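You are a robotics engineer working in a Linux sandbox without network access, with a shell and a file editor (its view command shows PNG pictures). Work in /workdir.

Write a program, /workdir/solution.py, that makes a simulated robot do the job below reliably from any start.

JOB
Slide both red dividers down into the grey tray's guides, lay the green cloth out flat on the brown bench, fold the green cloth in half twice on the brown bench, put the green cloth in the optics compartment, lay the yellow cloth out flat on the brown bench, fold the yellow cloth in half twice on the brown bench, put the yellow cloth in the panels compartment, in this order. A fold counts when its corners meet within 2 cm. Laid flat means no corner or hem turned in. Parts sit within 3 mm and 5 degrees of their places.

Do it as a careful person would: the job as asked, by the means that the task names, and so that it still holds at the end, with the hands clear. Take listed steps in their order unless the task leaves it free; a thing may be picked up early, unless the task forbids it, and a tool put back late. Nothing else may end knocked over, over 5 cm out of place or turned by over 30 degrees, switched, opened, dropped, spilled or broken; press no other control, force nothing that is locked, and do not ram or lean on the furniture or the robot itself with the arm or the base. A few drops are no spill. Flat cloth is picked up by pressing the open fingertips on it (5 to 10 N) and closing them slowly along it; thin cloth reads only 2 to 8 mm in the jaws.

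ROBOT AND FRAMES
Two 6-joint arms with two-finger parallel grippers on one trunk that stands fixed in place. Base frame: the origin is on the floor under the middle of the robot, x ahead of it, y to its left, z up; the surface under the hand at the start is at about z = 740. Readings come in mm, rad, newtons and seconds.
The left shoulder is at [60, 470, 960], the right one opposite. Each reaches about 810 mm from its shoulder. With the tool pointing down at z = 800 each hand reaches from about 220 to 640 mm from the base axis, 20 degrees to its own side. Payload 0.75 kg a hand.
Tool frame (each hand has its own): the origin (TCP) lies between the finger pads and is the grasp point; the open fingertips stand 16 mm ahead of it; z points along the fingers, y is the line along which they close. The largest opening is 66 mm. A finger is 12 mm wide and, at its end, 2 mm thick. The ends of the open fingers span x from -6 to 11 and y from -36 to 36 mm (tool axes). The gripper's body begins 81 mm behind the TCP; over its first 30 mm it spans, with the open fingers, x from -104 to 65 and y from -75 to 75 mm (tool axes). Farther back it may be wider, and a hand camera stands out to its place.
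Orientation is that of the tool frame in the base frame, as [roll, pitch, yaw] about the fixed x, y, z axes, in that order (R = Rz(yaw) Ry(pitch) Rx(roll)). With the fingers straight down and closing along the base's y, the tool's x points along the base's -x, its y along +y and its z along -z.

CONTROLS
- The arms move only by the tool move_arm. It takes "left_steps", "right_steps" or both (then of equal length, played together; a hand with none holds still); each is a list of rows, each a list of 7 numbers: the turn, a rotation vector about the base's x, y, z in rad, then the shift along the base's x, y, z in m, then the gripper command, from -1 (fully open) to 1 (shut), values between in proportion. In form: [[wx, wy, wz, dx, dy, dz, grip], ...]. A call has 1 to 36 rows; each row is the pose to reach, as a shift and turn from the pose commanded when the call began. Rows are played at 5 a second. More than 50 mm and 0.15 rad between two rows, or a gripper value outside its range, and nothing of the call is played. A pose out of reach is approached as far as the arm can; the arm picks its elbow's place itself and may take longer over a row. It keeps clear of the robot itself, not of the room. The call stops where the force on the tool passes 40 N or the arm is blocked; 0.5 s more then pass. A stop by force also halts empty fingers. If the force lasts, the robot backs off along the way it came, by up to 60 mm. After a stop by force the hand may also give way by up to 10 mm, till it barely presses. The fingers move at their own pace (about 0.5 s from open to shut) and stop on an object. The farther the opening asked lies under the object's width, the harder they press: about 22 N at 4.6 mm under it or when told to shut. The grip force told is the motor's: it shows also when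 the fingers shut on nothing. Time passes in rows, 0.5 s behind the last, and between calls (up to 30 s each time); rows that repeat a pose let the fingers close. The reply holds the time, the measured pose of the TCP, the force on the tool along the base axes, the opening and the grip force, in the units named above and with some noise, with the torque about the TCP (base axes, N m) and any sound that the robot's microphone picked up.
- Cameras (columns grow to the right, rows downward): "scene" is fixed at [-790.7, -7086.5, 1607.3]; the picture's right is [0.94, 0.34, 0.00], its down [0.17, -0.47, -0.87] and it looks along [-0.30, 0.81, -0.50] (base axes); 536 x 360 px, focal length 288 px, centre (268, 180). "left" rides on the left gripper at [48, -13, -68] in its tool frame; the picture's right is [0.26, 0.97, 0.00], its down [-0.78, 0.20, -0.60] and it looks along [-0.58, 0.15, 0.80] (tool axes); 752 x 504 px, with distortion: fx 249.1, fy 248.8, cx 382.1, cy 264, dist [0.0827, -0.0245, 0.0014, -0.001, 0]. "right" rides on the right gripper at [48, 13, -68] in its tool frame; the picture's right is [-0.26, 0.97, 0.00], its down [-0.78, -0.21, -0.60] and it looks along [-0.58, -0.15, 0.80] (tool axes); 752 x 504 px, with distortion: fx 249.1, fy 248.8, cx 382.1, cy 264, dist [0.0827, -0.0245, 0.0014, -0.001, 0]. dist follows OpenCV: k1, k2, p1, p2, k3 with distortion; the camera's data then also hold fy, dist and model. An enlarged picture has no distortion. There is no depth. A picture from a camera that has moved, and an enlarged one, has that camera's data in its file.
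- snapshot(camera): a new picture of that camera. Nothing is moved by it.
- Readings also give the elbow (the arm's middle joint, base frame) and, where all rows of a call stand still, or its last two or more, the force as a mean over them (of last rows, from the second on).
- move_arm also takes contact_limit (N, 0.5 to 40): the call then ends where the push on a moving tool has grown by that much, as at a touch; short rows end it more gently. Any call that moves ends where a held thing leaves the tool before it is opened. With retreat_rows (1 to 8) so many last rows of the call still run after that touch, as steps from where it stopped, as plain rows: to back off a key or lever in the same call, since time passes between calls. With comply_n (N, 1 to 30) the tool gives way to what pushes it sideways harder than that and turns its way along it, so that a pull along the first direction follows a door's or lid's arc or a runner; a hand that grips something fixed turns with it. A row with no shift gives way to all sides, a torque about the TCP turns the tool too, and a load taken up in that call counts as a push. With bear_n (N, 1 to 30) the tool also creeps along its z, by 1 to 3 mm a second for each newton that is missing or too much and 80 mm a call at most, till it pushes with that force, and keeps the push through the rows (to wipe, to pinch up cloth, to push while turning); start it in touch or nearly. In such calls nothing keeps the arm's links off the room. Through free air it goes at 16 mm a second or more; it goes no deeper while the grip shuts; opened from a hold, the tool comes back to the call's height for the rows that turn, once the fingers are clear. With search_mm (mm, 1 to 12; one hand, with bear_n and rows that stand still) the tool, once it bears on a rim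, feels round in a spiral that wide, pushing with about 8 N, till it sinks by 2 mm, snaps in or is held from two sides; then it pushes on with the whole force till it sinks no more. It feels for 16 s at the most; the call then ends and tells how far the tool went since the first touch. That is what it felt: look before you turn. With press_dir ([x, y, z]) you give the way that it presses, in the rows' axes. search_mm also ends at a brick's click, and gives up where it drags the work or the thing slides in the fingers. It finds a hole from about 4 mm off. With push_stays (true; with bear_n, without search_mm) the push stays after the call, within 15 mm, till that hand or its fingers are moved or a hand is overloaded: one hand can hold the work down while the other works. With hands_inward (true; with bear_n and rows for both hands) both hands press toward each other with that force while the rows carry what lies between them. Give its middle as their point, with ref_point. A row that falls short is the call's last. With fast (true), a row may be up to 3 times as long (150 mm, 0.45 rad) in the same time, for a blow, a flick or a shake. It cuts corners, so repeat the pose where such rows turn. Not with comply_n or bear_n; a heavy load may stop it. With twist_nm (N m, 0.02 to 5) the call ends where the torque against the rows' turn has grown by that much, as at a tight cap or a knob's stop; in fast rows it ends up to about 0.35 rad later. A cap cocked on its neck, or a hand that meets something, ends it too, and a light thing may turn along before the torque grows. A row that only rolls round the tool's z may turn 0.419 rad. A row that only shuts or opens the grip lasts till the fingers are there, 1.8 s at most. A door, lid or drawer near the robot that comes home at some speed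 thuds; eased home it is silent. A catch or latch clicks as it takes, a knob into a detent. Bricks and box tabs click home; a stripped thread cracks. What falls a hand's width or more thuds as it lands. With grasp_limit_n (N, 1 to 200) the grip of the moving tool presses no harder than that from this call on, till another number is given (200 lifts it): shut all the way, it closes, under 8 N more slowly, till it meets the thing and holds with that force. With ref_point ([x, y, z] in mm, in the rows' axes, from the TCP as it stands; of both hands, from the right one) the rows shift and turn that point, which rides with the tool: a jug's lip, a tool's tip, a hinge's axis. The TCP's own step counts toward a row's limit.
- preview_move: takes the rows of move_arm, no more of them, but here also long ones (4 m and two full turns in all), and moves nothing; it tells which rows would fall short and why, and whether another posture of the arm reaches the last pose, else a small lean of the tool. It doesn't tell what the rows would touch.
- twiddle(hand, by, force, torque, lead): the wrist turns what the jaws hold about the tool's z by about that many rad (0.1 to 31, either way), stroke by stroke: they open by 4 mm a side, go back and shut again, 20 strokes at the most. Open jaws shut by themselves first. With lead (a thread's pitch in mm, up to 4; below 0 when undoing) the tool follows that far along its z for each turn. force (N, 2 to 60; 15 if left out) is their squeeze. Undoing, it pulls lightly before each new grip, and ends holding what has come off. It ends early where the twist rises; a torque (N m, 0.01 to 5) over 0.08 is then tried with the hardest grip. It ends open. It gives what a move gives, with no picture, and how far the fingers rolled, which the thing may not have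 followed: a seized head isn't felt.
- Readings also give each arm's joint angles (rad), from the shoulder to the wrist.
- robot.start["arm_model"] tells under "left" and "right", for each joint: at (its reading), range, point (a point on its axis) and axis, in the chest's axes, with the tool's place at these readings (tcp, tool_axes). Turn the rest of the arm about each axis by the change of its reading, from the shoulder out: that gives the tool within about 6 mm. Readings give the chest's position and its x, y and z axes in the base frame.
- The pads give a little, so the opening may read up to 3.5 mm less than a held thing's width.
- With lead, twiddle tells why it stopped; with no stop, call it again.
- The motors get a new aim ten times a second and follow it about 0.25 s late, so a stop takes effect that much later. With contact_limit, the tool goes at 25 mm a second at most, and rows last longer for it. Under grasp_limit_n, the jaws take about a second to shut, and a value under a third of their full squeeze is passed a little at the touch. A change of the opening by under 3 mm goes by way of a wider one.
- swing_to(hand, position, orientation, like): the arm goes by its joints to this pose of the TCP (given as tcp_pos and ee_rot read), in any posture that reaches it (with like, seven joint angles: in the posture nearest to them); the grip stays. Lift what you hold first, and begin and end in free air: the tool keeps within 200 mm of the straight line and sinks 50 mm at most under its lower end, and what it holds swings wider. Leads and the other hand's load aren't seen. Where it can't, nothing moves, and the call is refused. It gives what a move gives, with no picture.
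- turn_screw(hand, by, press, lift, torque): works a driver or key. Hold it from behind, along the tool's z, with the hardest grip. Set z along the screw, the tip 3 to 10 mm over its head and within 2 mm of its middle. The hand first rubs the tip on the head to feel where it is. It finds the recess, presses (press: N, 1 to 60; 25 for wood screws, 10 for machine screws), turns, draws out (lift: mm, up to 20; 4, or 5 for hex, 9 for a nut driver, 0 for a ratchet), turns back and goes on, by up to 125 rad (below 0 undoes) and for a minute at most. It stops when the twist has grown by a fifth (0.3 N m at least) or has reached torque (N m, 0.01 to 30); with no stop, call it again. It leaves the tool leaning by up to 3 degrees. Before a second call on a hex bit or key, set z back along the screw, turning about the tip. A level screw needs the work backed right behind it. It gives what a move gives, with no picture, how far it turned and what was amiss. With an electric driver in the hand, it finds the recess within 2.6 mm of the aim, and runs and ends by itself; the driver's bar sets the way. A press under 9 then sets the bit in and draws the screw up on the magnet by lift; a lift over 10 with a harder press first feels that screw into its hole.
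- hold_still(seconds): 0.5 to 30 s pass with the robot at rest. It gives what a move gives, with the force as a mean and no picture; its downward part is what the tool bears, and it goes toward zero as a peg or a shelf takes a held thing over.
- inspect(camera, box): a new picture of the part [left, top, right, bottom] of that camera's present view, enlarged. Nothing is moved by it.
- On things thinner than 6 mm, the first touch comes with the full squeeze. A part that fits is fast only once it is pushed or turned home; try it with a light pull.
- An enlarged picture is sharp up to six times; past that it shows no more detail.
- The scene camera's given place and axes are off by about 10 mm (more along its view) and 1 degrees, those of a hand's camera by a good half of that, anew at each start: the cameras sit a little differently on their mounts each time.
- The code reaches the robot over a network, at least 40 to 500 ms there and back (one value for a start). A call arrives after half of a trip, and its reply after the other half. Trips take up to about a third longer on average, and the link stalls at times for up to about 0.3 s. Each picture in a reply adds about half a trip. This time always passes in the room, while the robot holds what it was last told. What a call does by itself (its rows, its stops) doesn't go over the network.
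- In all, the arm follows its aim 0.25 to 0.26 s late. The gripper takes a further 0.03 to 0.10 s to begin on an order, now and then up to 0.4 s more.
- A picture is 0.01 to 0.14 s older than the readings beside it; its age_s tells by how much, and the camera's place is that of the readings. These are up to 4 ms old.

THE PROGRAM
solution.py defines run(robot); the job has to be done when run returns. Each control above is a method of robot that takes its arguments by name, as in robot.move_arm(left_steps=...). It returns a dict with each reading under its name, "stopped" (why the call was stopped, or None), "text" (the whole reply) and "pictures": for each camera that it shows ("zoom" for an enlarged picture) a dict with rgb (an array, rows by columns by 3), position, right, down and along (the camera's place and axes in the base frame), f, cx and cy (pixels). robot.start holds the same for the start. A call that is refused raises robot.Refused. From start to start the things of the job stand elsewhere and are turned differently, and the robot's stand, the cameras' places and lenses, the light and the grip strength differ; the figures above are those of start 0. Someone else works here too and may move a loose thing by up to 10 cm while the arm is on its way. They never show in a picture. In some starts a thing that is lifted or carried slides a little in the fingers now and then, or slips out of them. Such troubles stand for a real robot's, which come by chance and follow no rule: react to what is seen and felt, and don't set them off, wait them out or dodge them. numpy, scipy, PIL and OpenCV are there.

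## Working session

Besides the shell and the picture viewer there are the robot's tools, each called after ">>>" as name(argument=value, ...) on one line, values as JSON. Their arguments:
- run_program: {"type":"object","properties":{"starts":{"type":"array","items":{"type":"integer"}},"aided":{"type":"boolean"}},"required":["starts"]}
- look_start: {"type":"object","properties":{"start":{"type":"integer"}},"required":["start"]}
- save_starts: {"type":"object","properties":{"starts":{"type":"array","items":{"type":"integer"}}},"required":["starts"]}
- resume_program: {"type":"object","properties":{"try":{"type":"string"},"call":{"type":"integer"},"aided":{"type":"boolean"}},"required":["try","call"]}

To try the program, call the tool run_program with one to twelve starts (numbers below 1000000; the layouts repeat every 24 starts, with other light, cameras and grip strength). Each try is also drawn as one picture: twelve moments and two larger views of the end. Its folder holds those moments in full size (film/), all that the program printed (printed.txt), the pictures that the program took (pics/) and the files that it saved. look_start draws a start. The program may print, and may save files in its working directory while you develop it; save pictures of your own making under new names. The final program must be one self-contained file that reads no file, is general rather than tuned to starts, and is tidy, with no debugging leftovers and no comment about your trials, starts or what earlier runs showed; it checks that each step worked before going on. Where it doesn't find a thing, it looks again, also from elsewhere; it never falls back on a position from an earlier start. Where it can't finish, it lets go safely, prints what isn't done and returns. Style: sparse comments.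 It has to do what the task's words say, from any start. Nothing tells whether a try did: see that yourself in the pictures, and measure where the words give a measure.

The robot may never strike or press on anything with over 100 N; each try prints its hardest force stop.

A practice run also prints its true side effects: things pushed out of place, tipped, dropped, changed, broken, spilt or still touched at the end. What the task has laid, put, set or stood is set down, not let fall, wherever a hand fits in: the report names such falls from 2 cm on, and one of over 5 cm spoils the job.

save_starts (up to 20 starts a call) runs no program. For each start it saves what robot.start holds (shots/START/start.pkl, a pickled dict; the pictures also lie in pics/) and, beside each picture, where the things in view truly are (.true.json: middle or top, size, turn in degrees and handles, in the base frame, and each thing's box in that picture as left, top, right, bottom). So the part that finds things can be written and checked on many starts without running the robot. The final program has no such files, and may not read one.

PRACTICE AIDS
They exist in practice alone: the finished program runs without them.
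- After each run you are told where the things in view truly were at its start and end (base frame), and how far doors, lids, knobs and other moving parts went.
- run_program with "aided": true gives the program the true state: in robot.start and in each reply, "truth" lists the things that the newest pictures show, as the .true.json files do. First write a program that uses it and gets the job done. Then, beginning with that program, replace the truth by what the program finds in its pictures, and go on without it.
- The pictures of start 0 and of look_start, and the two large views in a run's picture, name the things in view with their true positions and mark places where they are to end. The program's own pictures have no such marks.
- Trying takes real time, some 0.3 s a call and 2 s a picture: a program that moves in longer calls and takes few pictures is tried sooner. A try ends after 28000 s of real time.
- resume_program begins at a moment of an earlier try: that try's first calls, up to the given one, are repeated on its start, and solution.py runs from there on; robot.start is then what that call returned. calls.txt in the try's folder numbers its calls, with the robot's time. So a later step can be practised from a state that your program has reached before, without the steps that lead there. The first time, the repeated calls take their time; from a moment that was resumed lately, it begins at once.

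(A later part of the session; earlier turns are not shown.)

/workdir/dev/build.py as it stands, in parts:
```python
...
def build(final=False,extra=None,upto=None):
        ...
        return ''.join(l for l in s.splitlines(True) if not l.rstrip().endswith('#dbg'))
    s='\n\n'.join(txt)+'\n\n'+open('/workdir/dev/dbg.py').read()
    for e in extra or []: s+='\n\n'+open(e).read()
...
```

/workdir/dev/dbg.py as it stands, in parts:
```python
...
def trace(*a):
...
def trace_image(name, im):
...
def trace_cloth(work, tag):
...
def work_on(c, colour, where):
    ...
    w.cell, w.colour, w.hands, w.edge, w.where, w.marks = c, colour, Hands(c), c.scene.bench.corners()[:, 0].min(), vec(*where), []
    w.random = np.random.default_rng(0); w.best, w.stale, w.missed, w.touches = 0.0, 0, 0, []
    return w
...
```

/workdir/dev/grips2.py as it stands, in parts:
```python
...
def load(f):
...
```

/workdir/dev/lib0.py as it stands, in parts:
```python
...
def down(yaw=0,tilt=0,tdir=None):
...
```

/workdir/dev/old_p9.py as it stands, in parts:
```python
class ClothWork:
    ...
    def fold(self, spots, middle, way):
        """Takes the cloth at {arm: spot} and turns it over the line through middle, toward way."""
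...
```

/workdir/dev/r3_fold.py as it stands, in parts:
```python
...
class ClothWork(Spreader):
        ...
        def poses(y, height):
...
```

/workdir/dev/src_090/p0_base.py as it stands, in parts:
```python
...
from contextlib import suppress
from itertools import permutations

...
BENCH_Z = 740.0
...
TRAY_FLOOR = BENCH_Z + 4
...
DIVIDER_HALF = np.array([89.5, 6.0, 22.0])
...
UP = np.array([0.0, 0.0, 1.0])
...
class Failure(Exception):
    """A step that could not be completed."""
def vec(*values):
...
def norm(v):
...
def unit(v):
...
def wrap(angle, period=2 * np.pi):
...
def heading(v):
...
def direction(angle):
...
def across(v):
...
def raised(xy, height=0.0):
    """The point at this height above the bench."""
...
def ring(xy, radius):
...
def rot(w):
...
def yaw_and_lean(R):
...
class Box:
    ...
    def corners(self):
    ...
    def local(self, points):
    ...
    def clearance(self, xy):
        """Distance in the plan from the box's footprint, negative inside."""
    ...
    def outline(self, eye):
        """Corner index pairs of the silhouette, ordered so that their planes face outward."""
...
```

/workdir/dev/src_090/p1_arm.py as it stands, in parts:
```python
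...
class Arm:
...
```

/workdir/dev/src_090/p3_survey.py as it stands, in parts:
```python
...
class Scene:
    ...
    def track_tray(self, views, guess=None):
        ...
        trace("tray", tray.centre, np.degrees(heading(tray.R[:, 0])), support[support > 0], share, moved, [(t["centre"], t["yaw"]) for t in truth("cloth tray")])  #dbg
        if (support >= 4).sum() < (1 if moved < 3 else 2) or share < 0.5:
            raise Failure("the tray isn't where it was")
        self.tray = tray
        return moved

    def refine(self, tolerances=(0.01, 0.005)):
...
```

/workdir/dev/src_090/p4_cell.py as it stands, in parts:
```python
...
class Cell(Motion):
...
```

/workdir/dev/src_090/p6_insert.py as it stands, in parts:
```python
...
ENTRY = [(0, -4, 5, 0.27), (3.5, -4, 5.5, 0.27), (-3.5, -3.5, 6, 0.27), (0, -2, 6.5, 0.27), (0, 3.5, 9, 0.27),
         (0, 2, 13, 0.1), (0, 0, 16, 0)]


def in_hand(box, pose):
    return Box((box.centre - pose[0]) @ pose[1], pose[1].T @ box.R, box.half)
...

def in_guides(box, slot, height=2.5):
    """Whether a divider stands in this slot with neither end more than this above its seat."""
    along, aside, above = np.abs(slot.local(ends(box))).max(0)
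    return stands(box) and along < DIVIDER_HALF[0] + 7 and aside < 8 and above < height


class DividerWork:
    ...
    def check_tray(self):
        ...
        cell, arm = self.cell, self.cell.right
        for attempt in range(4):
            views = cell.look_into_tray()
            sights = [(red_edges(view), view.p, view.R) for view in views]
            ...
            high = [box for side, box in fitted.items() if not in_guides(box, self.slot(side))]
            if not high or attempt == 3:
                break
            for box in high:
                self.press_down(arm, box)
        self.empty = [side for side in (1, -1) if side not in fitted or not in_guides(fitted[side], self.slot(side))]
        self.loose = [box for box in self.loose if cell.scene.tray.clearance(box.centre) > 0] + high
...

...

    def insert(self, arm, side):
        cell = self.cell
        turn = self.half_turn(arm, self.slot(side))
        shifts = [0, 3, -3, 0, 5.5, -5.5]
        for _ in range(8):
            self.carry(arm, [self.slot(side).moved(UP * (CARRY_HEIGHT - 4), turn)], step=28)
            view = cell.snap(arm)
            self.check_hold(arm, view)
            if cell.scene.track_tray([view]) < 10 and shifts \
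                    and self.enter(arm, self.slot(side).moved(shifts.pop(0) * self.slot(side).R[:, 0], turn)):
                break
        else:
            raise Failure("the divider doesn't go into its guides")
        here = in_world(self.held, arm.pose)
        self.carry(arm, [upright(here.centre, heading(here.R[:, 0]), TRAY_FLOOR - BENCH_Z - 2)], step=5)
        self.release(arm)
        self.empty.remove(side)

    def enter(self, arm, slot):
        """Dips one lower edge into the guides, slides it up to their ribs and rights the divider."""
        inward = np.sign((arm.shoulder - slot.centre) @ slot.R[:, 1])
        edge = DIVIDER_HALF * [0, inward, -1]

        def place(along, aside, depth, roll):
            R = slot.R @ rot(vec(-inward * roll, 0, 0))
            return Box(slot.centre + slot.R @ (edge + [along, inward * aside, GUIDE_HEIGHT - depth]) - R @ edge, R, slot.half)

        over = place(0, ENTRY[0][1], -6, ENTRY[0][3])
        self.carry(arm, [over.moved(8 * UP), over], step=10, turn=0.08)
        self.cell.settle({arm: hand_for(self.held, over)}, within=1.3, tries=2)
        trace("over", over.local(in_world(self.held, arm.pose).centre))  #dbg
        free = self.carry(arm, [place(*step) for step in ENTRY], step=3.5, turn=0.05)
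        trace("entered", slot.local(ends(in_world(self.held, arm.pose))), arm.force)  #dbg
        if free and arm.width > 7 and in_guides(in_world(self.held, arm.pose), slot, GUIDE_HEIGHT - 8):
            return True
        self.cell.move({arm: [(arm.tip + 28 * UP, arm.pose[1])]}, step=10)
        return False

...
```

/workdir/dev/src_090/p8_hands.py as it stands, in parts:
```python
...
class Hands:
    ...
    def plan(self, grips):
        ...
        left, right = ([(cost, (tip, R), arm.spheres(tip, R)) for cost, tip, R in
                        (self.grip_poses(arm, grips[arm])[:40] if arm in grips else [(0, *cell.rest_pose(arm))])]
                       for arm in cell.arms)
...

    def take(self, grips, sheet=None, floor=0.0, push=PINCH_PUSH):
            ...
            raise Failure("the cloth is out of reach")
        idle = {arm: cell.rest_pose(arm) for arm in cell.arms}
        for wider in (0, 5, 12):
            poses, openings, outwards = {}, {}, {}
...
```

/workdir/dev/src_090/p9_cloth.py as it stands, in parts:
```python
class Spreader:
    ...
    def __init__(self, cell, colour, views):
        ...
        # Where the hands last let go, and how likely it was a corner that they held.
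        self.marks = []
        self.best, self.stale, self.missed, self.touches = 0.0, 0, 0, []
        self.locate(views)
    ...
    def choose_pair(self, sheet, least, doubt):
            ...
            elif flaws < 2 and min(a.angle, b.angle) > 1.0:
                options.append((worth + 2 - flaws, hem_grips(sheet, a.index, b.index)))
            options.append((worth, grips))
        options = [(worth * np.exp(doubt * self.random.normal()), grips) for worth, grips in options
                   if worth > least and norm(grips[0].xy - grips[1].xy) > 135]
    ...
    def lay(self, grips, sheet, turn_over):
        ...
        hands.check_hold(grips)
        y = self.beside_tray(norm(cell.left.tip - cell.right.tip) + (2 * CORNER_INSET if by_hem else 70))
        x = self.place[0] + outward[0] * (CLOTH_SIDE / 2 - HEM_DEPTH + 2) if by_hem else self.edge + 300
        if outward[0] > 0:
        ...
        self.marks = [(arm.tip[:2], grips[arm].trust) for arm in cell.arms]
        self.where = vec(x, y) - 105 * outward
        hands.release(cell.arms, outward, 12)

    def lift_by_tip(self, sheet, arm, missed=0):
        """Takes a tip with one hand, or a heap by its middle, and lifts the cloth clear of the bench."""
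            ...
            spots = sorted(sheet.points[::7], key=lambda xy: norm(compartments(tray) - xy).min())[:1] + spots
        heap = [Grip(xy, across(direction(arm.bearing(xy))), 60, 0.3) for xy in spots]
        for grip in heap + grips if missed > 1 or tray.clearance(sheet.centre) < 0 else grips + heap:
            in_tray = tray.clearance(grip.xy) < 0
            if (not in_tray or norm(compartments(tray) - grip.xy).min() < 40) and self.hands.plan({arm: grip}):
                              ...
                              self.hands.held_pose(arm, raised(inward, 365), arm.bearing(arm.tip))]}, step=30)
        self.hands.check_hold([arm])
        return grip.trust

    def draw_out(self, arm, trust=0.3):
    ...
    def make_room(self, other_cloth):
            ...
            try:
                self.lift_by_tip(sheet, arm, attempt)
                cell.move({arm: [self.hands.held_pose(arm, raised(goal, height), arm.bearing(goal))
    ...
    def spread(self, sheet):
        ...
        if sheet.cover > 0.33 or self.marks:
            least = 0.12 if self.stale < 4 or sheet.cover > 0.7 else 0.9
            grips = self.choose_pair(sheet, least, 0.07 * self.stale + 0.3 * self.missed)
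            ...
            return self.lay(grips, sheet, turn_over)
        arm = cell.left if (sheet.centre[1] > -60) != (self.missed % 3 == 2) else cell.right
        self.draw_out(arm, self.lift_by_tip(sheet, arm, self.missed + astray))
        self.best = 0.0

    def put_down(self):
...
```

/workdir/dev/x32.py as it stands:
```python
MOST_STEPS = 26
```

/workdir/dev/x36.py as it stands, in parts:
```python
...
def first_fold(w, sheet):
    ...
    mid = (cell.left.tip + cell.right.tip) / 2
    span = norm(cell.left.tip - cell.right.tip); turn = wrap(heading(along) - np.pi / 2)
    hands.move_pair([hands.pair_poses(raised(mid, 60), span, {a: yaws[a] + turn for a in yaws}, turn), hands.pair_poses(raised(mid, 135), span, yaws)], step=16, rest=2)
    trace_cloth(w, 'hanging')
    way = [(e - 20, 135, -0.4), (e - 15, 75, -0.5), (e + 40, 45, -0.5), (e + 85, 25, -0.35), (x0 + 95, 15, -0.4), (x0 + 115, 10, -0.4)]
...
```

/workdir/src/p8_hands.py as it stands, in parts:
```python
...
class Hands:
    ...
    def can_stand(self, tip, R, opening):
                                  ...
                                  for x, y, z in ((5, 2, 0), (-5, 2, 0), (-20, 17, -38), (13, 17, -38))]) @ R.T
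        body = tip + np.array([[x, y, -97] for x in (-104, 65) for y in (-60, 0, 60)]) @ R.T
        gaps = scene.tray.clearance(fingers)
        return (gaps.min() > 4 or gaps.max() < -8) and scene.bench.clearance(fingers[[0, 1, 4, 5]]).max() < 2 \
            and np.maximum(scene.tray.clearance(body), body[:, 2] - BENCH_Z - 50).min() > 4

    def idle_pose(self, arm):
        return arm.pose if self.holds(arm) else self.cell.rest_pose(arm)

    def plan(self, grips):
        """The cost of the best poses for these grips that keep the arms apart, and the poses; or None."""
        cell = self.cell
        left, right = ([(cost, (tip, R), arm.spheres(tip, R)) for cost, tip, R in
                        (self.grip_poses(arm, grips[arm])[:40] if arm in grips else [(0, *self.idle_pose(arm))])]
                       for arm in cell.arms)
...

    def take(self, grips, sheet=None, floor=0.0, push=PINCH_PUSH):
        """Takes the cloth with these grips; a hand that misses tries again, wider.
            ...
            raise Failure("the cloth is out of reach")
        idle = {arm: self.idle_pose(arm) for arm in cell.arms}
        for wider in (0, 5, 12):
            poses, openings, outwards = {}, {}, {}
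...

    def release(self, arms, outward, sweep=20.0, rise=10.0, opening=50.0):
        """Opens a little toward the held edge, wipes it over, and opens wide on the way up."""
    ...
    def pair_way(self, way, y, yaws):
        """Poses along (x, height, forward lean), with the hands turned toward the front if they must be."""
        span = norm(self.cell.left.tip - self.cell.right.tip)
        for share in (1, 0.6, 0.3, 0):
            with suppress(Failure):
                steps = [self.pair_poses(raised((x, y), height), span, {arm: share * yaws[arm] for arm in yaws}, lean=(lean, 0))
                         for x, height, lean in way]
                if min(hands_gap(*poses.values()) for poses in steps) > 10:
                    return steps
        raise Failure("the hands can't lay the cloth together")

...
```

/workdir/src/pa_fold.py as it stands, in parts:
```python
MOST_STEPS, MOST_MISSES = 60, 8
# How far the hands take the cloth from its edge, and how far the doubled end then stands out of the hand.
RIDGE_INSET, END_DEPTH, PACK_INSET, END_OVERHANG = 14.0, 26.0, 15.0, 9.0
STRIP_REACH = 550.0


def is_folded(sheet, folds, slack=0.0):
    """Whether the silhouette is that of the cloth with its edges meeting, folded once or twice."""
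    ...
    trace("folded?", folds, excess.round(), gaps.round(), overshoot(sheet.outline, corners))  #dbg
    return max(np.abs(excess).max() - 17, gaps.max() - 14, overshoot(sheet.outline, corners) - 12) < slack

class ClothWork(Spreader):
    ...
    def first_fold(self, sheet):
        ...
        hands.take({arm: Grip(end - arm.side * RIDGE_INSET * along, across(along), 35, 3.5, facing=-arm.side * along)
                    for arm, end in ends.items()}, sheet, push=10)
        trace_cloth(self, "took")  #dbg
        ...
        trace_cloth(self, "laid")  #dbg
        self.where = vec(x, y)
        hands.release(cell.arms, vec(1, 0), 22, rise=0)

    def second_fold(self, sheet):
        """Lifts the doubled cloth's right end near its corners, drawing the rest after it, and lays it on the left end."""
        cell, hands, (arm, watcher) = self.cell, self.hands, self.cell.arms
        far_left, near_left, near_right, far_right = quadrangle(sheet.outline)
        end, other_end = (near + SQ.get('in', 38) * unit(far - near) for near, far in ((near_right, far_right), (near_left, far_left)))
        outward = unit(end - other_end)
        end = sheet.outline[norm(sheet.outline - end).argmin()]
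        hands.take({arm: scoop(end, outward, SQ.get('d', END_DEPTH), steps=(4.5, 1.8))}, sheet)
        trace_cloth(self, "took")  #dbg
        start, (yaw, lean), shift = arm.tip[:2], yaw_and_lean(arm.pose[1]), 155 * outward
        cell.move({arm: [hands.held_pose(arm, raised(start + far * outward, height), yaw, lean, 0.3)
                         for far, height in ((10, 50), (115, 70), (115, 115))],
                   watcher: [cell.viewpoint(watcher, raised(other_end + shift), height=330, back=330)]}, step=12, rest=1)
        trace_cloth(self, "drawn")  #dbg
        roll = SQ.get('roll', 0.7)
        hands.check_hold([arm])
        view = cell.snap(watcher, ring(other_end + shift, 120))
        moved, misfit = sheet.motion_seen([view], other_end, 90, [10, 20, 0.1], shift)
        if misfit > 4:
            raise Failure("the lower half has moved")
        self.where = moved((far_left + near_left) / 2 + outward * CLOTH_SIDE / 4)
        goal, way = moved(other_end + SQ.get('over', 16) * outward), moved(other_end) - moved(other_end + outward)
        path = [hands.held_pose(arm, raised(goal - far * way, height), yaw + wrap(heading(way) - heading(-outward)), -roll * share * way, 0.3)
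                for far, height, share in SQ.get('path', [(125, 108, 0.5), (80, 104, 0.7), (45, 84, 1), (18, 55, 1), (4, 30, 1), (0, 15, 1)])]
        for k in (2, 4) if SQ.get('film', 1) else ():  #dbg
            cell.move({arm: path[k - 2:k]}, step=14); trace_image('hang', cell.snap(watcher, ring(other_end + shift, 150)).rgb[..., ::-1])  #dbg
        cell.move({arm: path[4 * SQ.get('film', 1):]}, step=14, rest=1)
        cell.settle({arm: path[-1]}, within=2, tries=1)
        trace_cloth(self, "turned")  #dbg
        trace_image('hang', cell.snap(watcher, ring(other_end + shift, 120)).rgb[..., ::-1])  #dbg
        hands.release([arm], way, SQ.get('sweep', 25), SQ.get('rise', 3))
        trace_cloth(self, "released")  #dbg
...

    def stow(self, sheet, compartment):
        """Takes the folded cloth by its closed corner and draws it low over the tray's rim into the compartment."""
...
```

View /tmp/a.png

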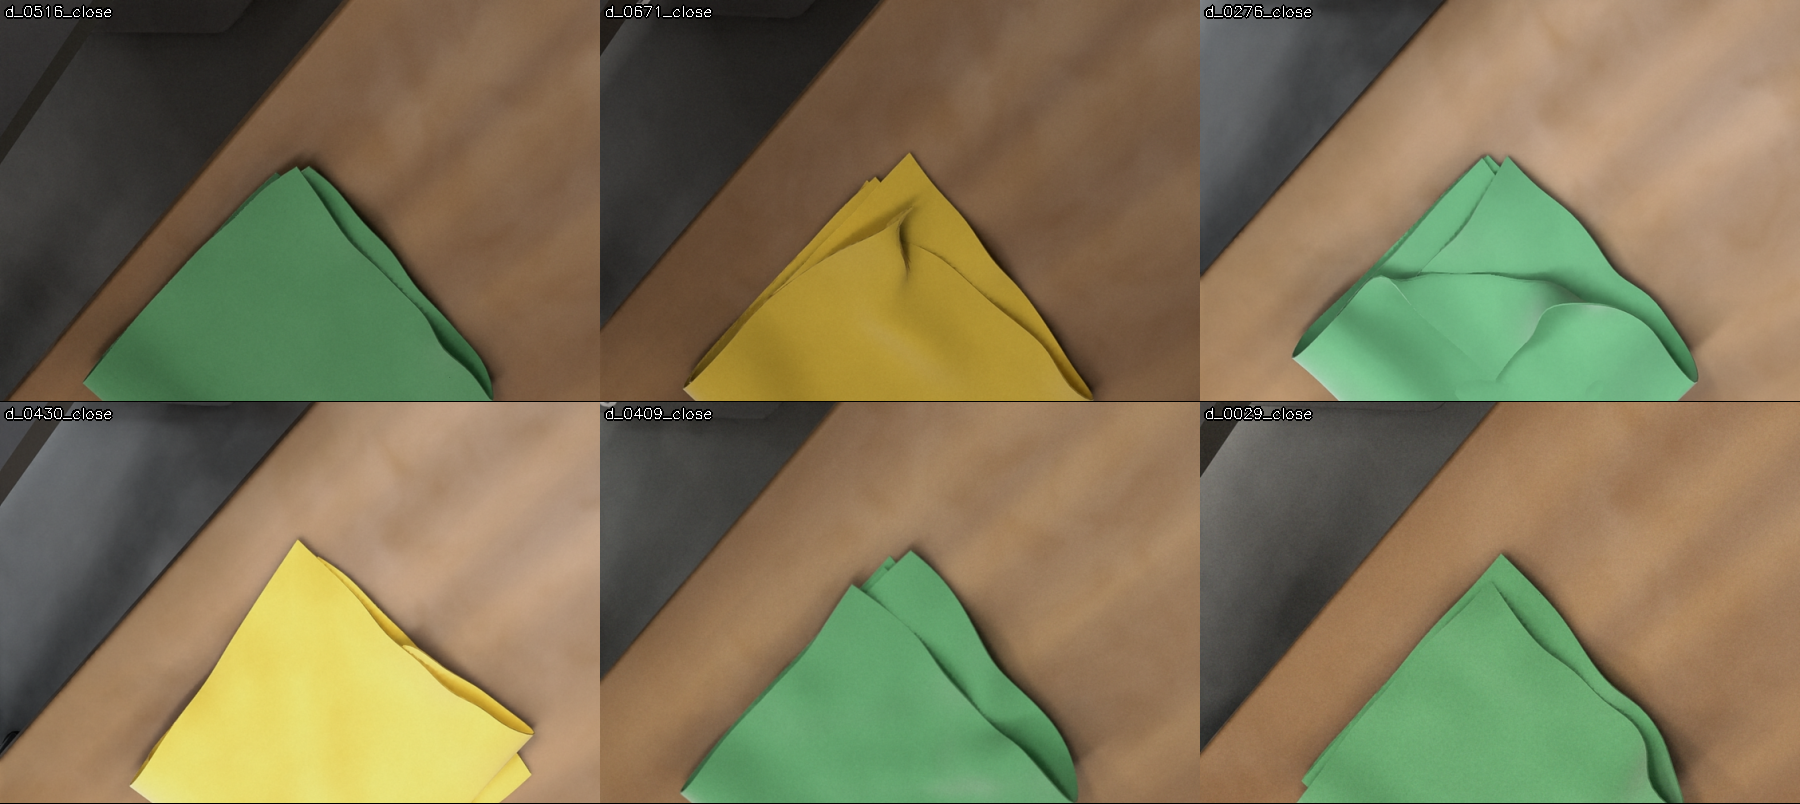

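```bash
cd /workdir && cp -r src dev/src_097 && python - <<'E'
import re
def sub(f,a,b,n=1):
    s=open(f).read(); assert s.count(a)>=1,(f,a); open(f,'w').write(s.replace(a,b) if n==0 else s.replace(a,b,n))
# tray tracking
sub('src/p3_survey.py','''        if (support >= 4).sum() < (1 if moved < 3 else 2) or share < 0.5:
            raise Failure("the tray isn't where it was")
        self.tray = tray
        return moved
''','''        if (support >= 4).sum() < (1 if moved < 3 else 2) or share < 0.4:
            raise Failure("the tray isn't where it was")
        if share < 0.95 and moved < 14:
            return 0.0
        self.tray = tray
        return moved
''')
f='src/p6_insert.py'
sub(f,'''         (0, 2, 13, 0.1), (0, 0, 16, 0)]
''','''         (0, 2, 13, 0.1), (0, 0, 16, 0)]
# Where to aim, try after try: along the slot, and across it toward the robot.
AIMS = [(0, 0), (0, 3.5), (3, 1.5), (-3, 1.5), (0, -2.5), (5.5, 0), (-5.5, 0)]
''')
sub(f,'''def in_guides(box, slot, height=2.5):''','''def in_guides(box, slot, height=2.5, play=8.0):''')
sub(f,'''along < DIVIDER_HALF[0] + 7 and aside < 8 and''','''along < DIVIDER_HALF[0] + 4.5 and aside < play and''')
sub(f,'''            if not high or attempt == 3:
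                break
            for box in high:
                self.press_down(arm, box)
''','''            nearly = [box for side, box in fitted.items() if box in high and in_guides(box, self.slot(side), 9, 4.5)]
            if not nearly or attempt == 2:
                break
            for box in nearly:
                self.press_down(arm, box)
''')
sub(f,'for attempt in range(4):\n            views = cell.look_into_tray()','for attempt in range(3):\n            views = cell.look_into_tray()')
s=open(f).read()
a=s.index('    def insert(self'); b=s.index('    def release(self')
s=s[:a]+'''    def insert(self, arm, side):
        cell, aims = self.cell, list(AIMS)
        turn = self.half_turn(arm, self.slot(side))
        for _ in range(len(AIMS) + 2):
            self.carry(arm, [self.slot(side).moved(UP * (CARRY_HEIGHT - 4), turn)], step=28)
            view = cell.snap(arm)
            self.check_hold(arm, view)
            if cell.scene.track_tray([view]) < 10 and aims:
                if self.enter(arm, self.slot(side).moved(0, turn), *aims.pop(0)):
                    self.release(arm)
                    return self.empty.remove(side)
                cell.move({arm: [(raised(arm.tip, CARRY_HEIGHT + 20), arm.pose[1])]}, step=10)
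        raise Failure("the divider doesn't go into its guides")

    def enter(self, arm, slot, *aim):
        """Dips one lower edge into the guides, slides it up to their ribs, rights the divider and lets it down."""
        inward = np.sign((arm.shoulder - slot.centre) @ slot.R[:, 1])
        slot, edge = slot.moved(slot.R[:, :2] @ (aim * vec(1, inward))), DIVIDER_HALF * [0, inward, -1]

        def place(along, aside, depth, roll):
            R = slot.R @ rot(vec(-inward * roll, 0, 0))
            return Box(slot.centre + slot.R @ (edge + [along, inward * aside, GUIDE_HEIGHT - depth]) - R @ edge, R, slot.half)

        over = place(0, ENTRY[0][1], -6, ENTRY[0][3])
        self.carry(arm, [over.moved(8 * UP), over], step=10, turn=0.08)
        self.cell.settle({arm: hand_for(self.held, over)}, within=1.3, tries=2)
        trace("over", over.local(in_world(self.held, arm.pose).centre))  #dbg
        free = self.carry(arm, [place(*step) for step in ENTRY], step=3.5, turn=0.05)
        here = in_world(self.held, arm.pose)
        trace("entered", aim, slot.local(ends(here)).ravel(), arm.force)  #dbg
        if not (free and arm.width > 7 and in_guides(here, slot, GUIDE_HEIGHT - 9, 4)):
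            return False
        self.carry(arm, [upright(here.centre, heading(here.R[:, 0]), TRAY_FLOOR - BENCH_Z - 2)], step=5)
        trace("seated", slot.local(ends(in_world(self.held, arm.pose))).ravel(), arm.force)  #dbg
        return in_guides(in_world(self.held, arm.pose), slot, 8)

'''+s[b:]
open(f,'w').write(s)

f='src/p8_hands.py'
sub(f,'''        body = tip + np.array([[x, y, -97] for x in (-104, 65) for y in (-60, 0, 60)]) @ R.T
        gaps = scene.tray.clearance(fingers)
        return (gaps.min() > 4 or gaps.max() < -8) and scene.bench.clearance(fingers[[0, 1, 4, 5]]).max() < 2 \\
            and np.maximum(scene.tray.clearance(body), body[:, 2] - BENCH_Z - 50).min() > 4

    def idle_pose(self, arm):
        return arm.pose if self.holds(arm) else self.cell.rest_pose(arm)
''','''        gaps = scene.tray.clearance(fingers)
        return (gaps.min() > 4 or gaps.max() < -8) and scene.bench.clearance(fingers[[0, 1, 4, 5]]).max() < 2 \\
            and self.tray_gap(tip, R) > 2

    def tray_gap(self, tip, R):
        """How far the gripper's body keeps off the tray and its dividers."""
        body = tip + np.array([[x, y, -97] for x in (-104, -20, 65) for y in (-70, -35, 0, 35, 70)]) @ R.T
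        return np.maximum(self.cell.scene.tray.clearance(body), body[:, 2] - TRAY_FLOOR - 2 * DIVIDER_HALF[2]).min()
''')
sub(f,'[(0, *self.idle_pose(arm))]','[(0, *cell.rest_pose(arm))]')
sub(f,'idle = {arm: self.idle_pose(arm) for arm in cell.arms}\n        for wider in (0, 5, 12):','idle = {arm: cell.rest_pose(arm) for arm in cell.arms}\n        for wider in widenings:')
sub(f,'floor=0.0, push=PINCH_PUSH):','floor=0.0, push=PINCH_PUSH, widenings=(0, 5, 12)):')
sub(f,'''        """Poses along (x, height, forward lean), with the hands turned toward the front if they must be."""
        span = norm(self.cell.left.tip - self.cell.right.tip)
        for share in (1, 0.6, 0.3, 0):
            with suppress(Failure):
                steps = [self.pair_poses(raised((x, y), height), span, {arm: share * yaws[arm] for arm in yaws}, lean=(lean, 0))
                         for x, height, lean in way]
                if min(hands_gap(*poses.values()) for poses in steps) > 10:
                    return steps
''','''        """Poses along (x, height, forward lean), with the hands turned to the front or moved off the tray if they must be."""
        span = norm(self.cell.left.tip - self.cell.right.tip)
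        for aside, share in product((0, 25, 50), (1, 0.6, 0.3, 0)):
            with suppress(Failure):
                steps = [self.pair_poses(raised((x, y + aside), height), span, {arm: share * yaws[arm] for arm in yaws}, lean=(lean, 0))
                         for x, height, lean in way]
                if min(min(hands_gap(*poses.values()), self.tray_gap(*poses[self.cell.right]) + 4) for poses in steps) > 10:
                    trace("pair_way", aside, share)  #dbg
                    return steps
''')
sub('src/p0_base.py','from itertools import permutations','from itertools import permutations, product')

f='src/p9_cloth.py'
sub(f,'if by_hem else self.edge + 300','if by_hem else max(self.edge + 245, 510)')
sub(f,'''        self.where = vec(x, y) - 105 * outward
''','''        self.where, self.by_hem = (cell.left.tip + cell.right.tip)[:2] / 2 - 105 * outward, by_hem
''')
sub(f,'''        self.marks = []
        self.best, self.stale''','''        self.marks, self.by_hem = [], False
        self.best, self.stale''')
sub(f,'''                options.append((worth + 2 - flaws, hem_grips(sheet, a.index, b.index)))
            options.append((worth, grips))
''','''                # An edge that didn't lay the cloth flat may be a fold.
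                tried = a.held and b.held and self.by_hem and self.stale
                options.append(((worth + 2 - flaws) * (0.45 if tried else 1), hem_grips(sheet, a.index, b.index)))
            options.append((worth, grips))
''')
sub(f,'least = 0.12 if self.stale < 4 or sheet.cover > 0.7 else 0.9','least = 0.12 if self.stale < np.interp(sheet.cover, [0.52, 0.7], [4, 10]) else 0.9')
sub(f,'''        arm = cell.left if (sheet.centre[1] > -60) != (self.missed % 3 == 2) else cell.right
        self.draw_out(arm, self.lift_by_tip(sheet, arm, self.missed + astray))
        self.best = 0.0
''','''        arms = cell.arms if (sheet.centre[1] > -60) != (self.missed % 3 == 2) else cell.arms[::-1]
        self.draw_out(*self.lift_by_tip(sheet, arms, self.missed + astray))
        self.best, self.stale = 0.0, 0
''')
sub(f,'def lift_by_tip(self, sheet, arm, missed=0):','def lift_by_tip(self, sheet, arms, missed=0):')
sub(f,'''        heap = [Grip(xy, across(direction(arm.bearing(xy))), 60, 0.3) for xy in spots]
        for grip in heap + grips if missed > 1 or tray.clearance(sheet.centre) < 0 else grips + heap:
''','''        heap = [Grip(xy, vec(0, 1), 60, 0.3) for xy in spots]
        for arm, grip in product(arms, heap + grips if missed > 1 or tray.clearance(sheet.centre) < 0 else grips + heap):
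''')
sub(f,'''        self.hands.check_hold([arm])
        return grip.trust
''','''        self.hands.check_hold([arm])
        return arm, grip.trust
''')
sub(f,'self.lift_by_tip(sheet, arm, attempt)','self.lift_by_tip(sheet, [arm], attempt)')
sub('dev/dbg.py','w.random = np','w.by_hem = False; w.random = np')

f='src/pa_fold.py'
sub(f,'''# How far the hands take the cloth from its edge, and how far the doubled end then stands out of the hand.
RIDGE_INSET, END_DEPTH, PACK_INSET, END_OVERHANG = 14.0, 26.0, 15.0, 9.0
STRIP_REACH = 550.0
''','''# How far the hands take the cloth from its edge, and how far the doubled end then stands out of the hand.
RIDGE_INSET, END_DEPTH, PACK_INSET, END_OVERHANG = 14.0, 26.0, 15.0, 16.0
STRIP_REACH = 550.0
# The doubled end's way down onto the other one: distance left, height, and the fingers' backward lean.
END_WAY = [(125, 108, 0.35), (80, 104, 0.5), (45, 84, 0.7), (18, 55, 0.7), (4, 30, 0.7), (0, 15, 0.7)]
''')
s=open(f).read()
a=s.index('    def second_fold(self'); b=s.index('    def stow(self')
s=s[:a]+'''    def second_fold(self, sheet):
        """Lifts the doubled cloth's right end, drawing the rest after it, and lays it on the left end."""
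        cell, hands, (arm, watcher) = self.cell, self.hands, self.cell.arms
        far_left, near_left, near_right, far_right = quadrangle(sheet.outline)
        end, other_end = (near + 52 * unit(far - near) for near, far in ((near_right, far_right), (near_left, far_left)))
        outward = unit(end - other_end)
        end = sheet.outline[norm(sheet.outline - end).argmin()]
        hands.take({arm: scoop(end, outward, END_DEPTH, steps=(4.5, 1.8))}, sheet)
        trace_cloth(self, "took")  #dbg
        start, (yaw, lean), shift = arm.tip[:2], yaw_and_lean(arm.pose[1]), 155 * outward
        cell.move({arm: [hands.held_pose(arm, raised(start + far * outward, height), yaw, lean, 0.3)
                         for far, height in ((10, 50), (115, 70), (115, 115))],
                   watcher: [cell.viewpoint(watcher, raised(other_end + shift), height=330, back=330)]}, step=12, rest=1)
        trace_cloth(self, "drawn")  #dbg
        hands.check_hold([arm])
        view = cell.snap(watcher, ring(other_end + shift, 120))
        trace_image('hang', view.rgb[..., ::-1])  #dbg
        moved, misfit = sheet.motion_seen([view], other_end, 90, [10, 20, 0.1], shift)
        if misfit > 4:
            raise Failure("the lower half has moved")
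        self.where = moved((far_left + near_left) / 2 + outward * CLOTH_SIDE / 4)
        goal, way = moved(other_end + END_OVERHANG * outward), moved(other_end) - moved(other_end + outward)
        yaw += wrap(heading(way) - heading(-outward))
        path = [hands.held_pose(arm, raised(goal - far * way, height), yaw, -lean * way, 0.3) for far, height, lean in END_WAY]
        cell.move({arm: path}, step=14, rest=1)
        cell.settle({arm: path[-1]}, within=2, tries=1)
        trace_cloth(self, "turned")  #dbg
        trace_image('hang', cell.snap(watcher, ring(other_end + shift, 120)).rgb[..., ::-1])  #dbg
        hands.release([arm], way, 25, 3)

'''+s[b:]
open(f,'w').write(s)
sub(f,'sheet, push=10)','sheet, push=10, widenings=[0])')
sub(f,'''        self.where = vec(x, y)
        hands.release(cell.arms, vec(1, 0), 22''','''        self.where = vec(x, (left.tip[1] + right.tip[1]) / 2)
        hands.release(cell.arms, vec(1, 0), 22''')
sub(f,'gaps.max() - 14,','gaps.max() - 12 - 2.5 * folds,')
E
sed -i 's/MOST_STEPS = 26/MOST_STEPS = 34/' dev/x32.py; python dev/build.py dev/x32.py && python -c "import solution" && grep -n "stale" src/p9_cloth.py; python -m pyflakes solution.py 2>/dev/null | head
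```

```text
built 2412 lines
10:        self.best, self.stale, self.missed, self.touches = 0.0, 0, 0, []
75:                tried = a.held and b.held and self.by_hem and self.stale
221:        self.best, self.stale = (sheet.cover, 0) if sheet.cover > self.best + 0.03 else (self.best, self.stale + 1)
223:        turn_over, self.touches = self.smooth_corners in self.touches or self.stale % 3 == 2, []
227:            least = 0.12 if self.stale < np.interp(sheet.cover, [0.52, 0.7], [4, 10]) else 0.9
228:            grips = self.choose_pair(sheet, least, 0.07 * self.stale + 0.3 * self.missed)
233:        self.best, self.stale = 0.0, 0
```

```bash
cd /workdir && sed -i 's/        self.best, self.stale = 0.0, 0$/        self.best = 0.0/' src/p9_cloth.py && sed -i 's/MOST_STEPS = 34/MOST_STEPS = 26/' dev/x32.py && python dev/build.py dev/x32.py && python - <<'E'
import pickle,numpy as np,solution as S
# dry check of the changed planning code on a saved state
class R: pass
start=pickle.load(open('shots/0/start.pkl','rb')); r=R(); r.start=start
c=S.Cell(r); arms,boxes,off=pickle.load(open('runs/090_start0/state.pkl','rb'))
for a in c.arms: a.errors,a.mount,a.told_mount=arms[a.name]
c.scene=S.Scene.__new__(S.Scene); c.scene.bench,c.scene.tray=[S.Box(*b) for b in boxes]
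h=S.Hands(c)
import types
for st,edge,tl in ((0,285,0),(2,235,50)):
  c.scene.tray=c.scene.tray.moved(S.vec(-tl,tl,0))
  for span in (150,185,230,330):
    for yl,yr in ((-0.15,1.41),(0.44,2.15),(-1.9,1.13),(-1.57,1.57),(0,0)):
        S.Arm.tip=property(lambda a:S.vec(385,a.side*span/2,1040))
        y=max(c.scene.tray.corners()[:,1].max()+25+(span+70)/2,0); far=max(edge+245,510)
        try:
            steps=h.pair_way([(edge - 28, 300, -0.4), (edge - 20, 165, -0.5), (edge + 45, 85, -0.5), (edge + 130, 38, -0.35),(far - 30, 16, -0.1), (far, 11, 0)],y,{c.left:yl,c.right:yr})
            p=steps[-1][c.right]; print(st,span,yr,p[0].round(),round(S.yaw_and_lean(p[1])[0],2),round(h.tray_gap(*p)),end=' | ')
        except S.Failure as f: print(st,span,yr,'FAIL',end=' | ')
    print()
E
rm -f out.txt rec.pkl
```

```text
built 2412 lines
0 150 1.41 [530. -25. 751.] 1.41 15 | 0 150 2.15 [530. -25. 751.] 2.15 10 | 0 150 1.13 [530. -25. 751.] 1.13 7 | 0 150 1.57 [530. -25. 751.] 1.57 21 | 0 150 0 [530. -25. 751.] -0.0 14 | 
0 185 1.41 [530. -92. 751.] 1.41 12 | 0 185 2.15 [530. -92. 751.] 1.29 16 | 0 185 1.13 [530. -92. 751.] 1.13 13 | 0 185 1.57 [530. -92. 751.] 1.57 8 | 0 185 0 [530. -92. 751.] 0.0 6 | 
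0 230 1.41 [ 530. -106.  751.] 1.41 25 | 0 230 2.15 [ 530. -106.  751.] 2.15 21 | 0 230 1.13 [ 530. -106.  751.] 1.13 31 | 0 230 1.57 [ 530. -106.  751.] 1.57 22 | 0 230 0 [ 530. -106.  751.] -0.0 22 | 
0 330 1.41 [ 530. -106.  751.] 1.41 25 | 0 330 2.15 [ 530. -106.  751.] 2.15 21 | 0 330 1.13 [ 530. -106.  751.] 1.13 31 | 0 330 1.57 [ 530. -106.  751.] 1.57 22 | 0 330 0 [ 530. -106.  751.] -0.0 22 | 
2 150 1.41 FAIL | 2 150 2.15 FAIL | 2 150 1.13 FAIL | 2 150 1.57 FAIL | 2 150 0 FAIL | 
2 185 1.41 FAIL | 2 185 2.15 [510. -56. 751.] 1.29 9 | 2 185 1.13 [510. -56. 751.] 1.13 8 | 2 185 1.57 FAIL | 2 185 0 FAIL | 
2 230 1.41 [510. -56. 751.] 1.41 12 | 2 230 2.15 [510. -56. 751.] 2.15 9 | 2 230 1.13 [510. -56. 751.] 1.13 19 | 2 230 1.57 [510. -56. 751.] 1.57 10 | 2 230 0 [510. -56. 751.] -0.0 9 | 
2 330 1.41 [510. -56. 751.] 1.41 12 | 2 330 2.15 [510. -56. 751.] 2.15 9 | 2 330 1.13 [510. -56. 751.] 1.13 19 | 2 330 1.57 [510. -56. 751.] 1.57 10 | 2 330 0 [510. -56. 751.] -0.0 9 | 
```

```bash
cd /workdir && python - <<'E'
def sub(f,a,b,n=1):
    s=open(f).read(); assert s.count(a)>=1,(f,a); open(f,'w').write(s.replace(a,b,n))
sub('src/p9_cloth.py','''        y = self.beside_tray(norm(cell.left.tip - cell.right.tip) + (2 * CORNER_INSET if by_hem else 70))
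''','''        span = norm(cell.left.tip - cell.right.tip)
        y = self.beside_tray(span + (2 * CORNER_INSET if by_hem else 70))
''')
sub('src/p9_cloth.py','''        x = self.place[0] + outward[0] * (CLOTH_SIDE / 2 - HEM_DEPTH + 2) if by_hem else max(self.edge + 245, 510)
''','''        x = self.place[0] + outward[0] * (CLOTH_SIDE / 2 - HEM_DEPTH + 2) if by_hem \\
            else max(self.edge, 255) + np.interp(span, [160, 220], [215, 245])
''')
E
python dev/build.py dev/x32.py && python - <<'E'
import pickle,numpy as np,solution as S
class R: pass
start=pickle.load(open('shots/0/start.pkl','rb')); r=R(); r.start=start
c=S.Cell(r); arms,boxes,off=pickle.load(open('runs/090_start0/state.pkl','rb'))
for a in c.arms: a.errors,a.mount,a.told_mount=arms[a.name]
c.scene=S.Scene.__new__(S.Scene); c.scene.bench,c.scene.tray=[S.Box(*b) for b in boxes]
h=S.Hands(c)
for st,edge,tl in ((0,285,0),(2,235,50)):
  c.scene.tray=c.scene.tray.moved(S.vec(-tl,tl,0))
  for span in (135,150,185,200):
    for yl,yr in ((-0.15,1.41),(0.44,2.15),(-1.9,1.13),(-1.57,1.57),(0,0)):
        S.Arm.tip=property(lambda a:S.vec(385,a.side*span/2,1040))
        y=max(c.scene.tray.corners()[:,1].max()+25+(span+70)/2,0); far=max(edge, 255) + np.interp(span, [160, 220], [215, 245])
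        try:
            steps=h.pair_way([(edge - 28, 300, -0.4), (edge - 20, 165, -0.5), (edge + 45, 85, -0.5), (edge + 130, 38, -0.35),(far - 30, 16, -0.1), (far, 11, 0)],y,{c.left:yl,c.right:yr})
            p=steps[-1][c.right]; print(st,span,yr,p[0].round(),round(S.yaw_and_lean(p[1])[0],2),round(h.tray_gap(*p)),end=' | ')
        except S.Failure as f: print(st,span,yr,'FAIL',end=' | ')
    print()
E
rm -f out.txt rec.pkl
```

```text
built 2414 lines
0 135 1.41 [500. -68. 751.] 1.41 8 | 0 135 2.15 [500. -42. 751.] -0.0 9 | 0 135 1.13 [500. -42. 751.] -0.0 9 | 0 135 1.57 [500. -42. 751.] 1.57 11 | 0 135 0 [500. -42. 751.] -0.0 9 | 
0 150 1.41 [500. -75. 751.] 1.41 14 | 0 150 2.15 [500. -75. 751.] 1.29 11 | 0 150 1.13 [500. -75. 751.] 1.13 7 | 0 150 1.57 [500. -75. 751.] 1.57 14 | 0 150 0 [500. -25. 751.] -0.0 16 | 
0 185 1.41 [512. -92. 751.] 1.41 24 | 0 185 2.15 [512. -92. 751.] 2.15 13 | 0 185 1.13 [512. -92. 751.] 1.13 19 | 0 185 1.57 [512. -92. 751.] 1.57 20 | 0 185 0 [512. -92. 751.] 0.0 19 | 
0 200 1.41 [ 520. -100.  751.] 1.41 23 | 0 200 2.15 [ 520. -100.  751.] 2.15 14 | 0 200 1.13 [ 520. -100.  751.] 1.13 22 | 0 200 1.57 [ 520. -100.  751.] 1.57 19 | 0 200 0 [ 520. -100.  751.] 0.0 18 | 
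2 135 1.41 [470. -56. 751.] 1.41 12 | 2 135 2.15 [470. -56. 751.] 1.29 9 | 2 135 1.13 [470. -56. 751.] 0.34 6 | 2 135 1.57 [470. -56. 751.] 1.57 17 | 2 135 0 FAIL | 
2 150 1.41 [470. -56. 751.] 1.41 16 | 2 150 2.15 [470. -56. 751.] 2.15 8 | 2 150 1.13 [470. -56. 751.] 1.13 10 | 2 150 1.57 [470. -56. 751.] 1.57 20 | 2 150 0 FAIL | 
2 185 1.41 [482. -56. 751.] 1.41 24 | 2 185 2.15 [482. -56. 751.] 2.15 12 | 2 185 1.13 [482. -56. 751.] 1.13 18 | 2 185 1.57 [482. -56. 751.] 1.57 20 | 2 185 0 [482. -56. 751.] -0.0 18 | 
2 200 1.41 [490. -56. 751.] 1.41 23 | 2 200 2.15 [490. -56. 751.] 2.15 13 | 2 200 1.13 [490. -56. 751.] 1.13 21 | 2 200 1.57 [490. -56. 751.] 1.57 19 | 2 200 0 [490. -56. 751.] 0.0 17 | 
```

```bash
cd /workdir && sed -i 's/product((0, 25, 50), (1, 0.6, 0.3, 0))/product((0, 25, 50, 75), (1, 0.6, 0.3, 0))/' src/p8_hands.py && python dev/build.py dev/x32.py && python -c "import solution"
```

```text
built 2414 lines
```

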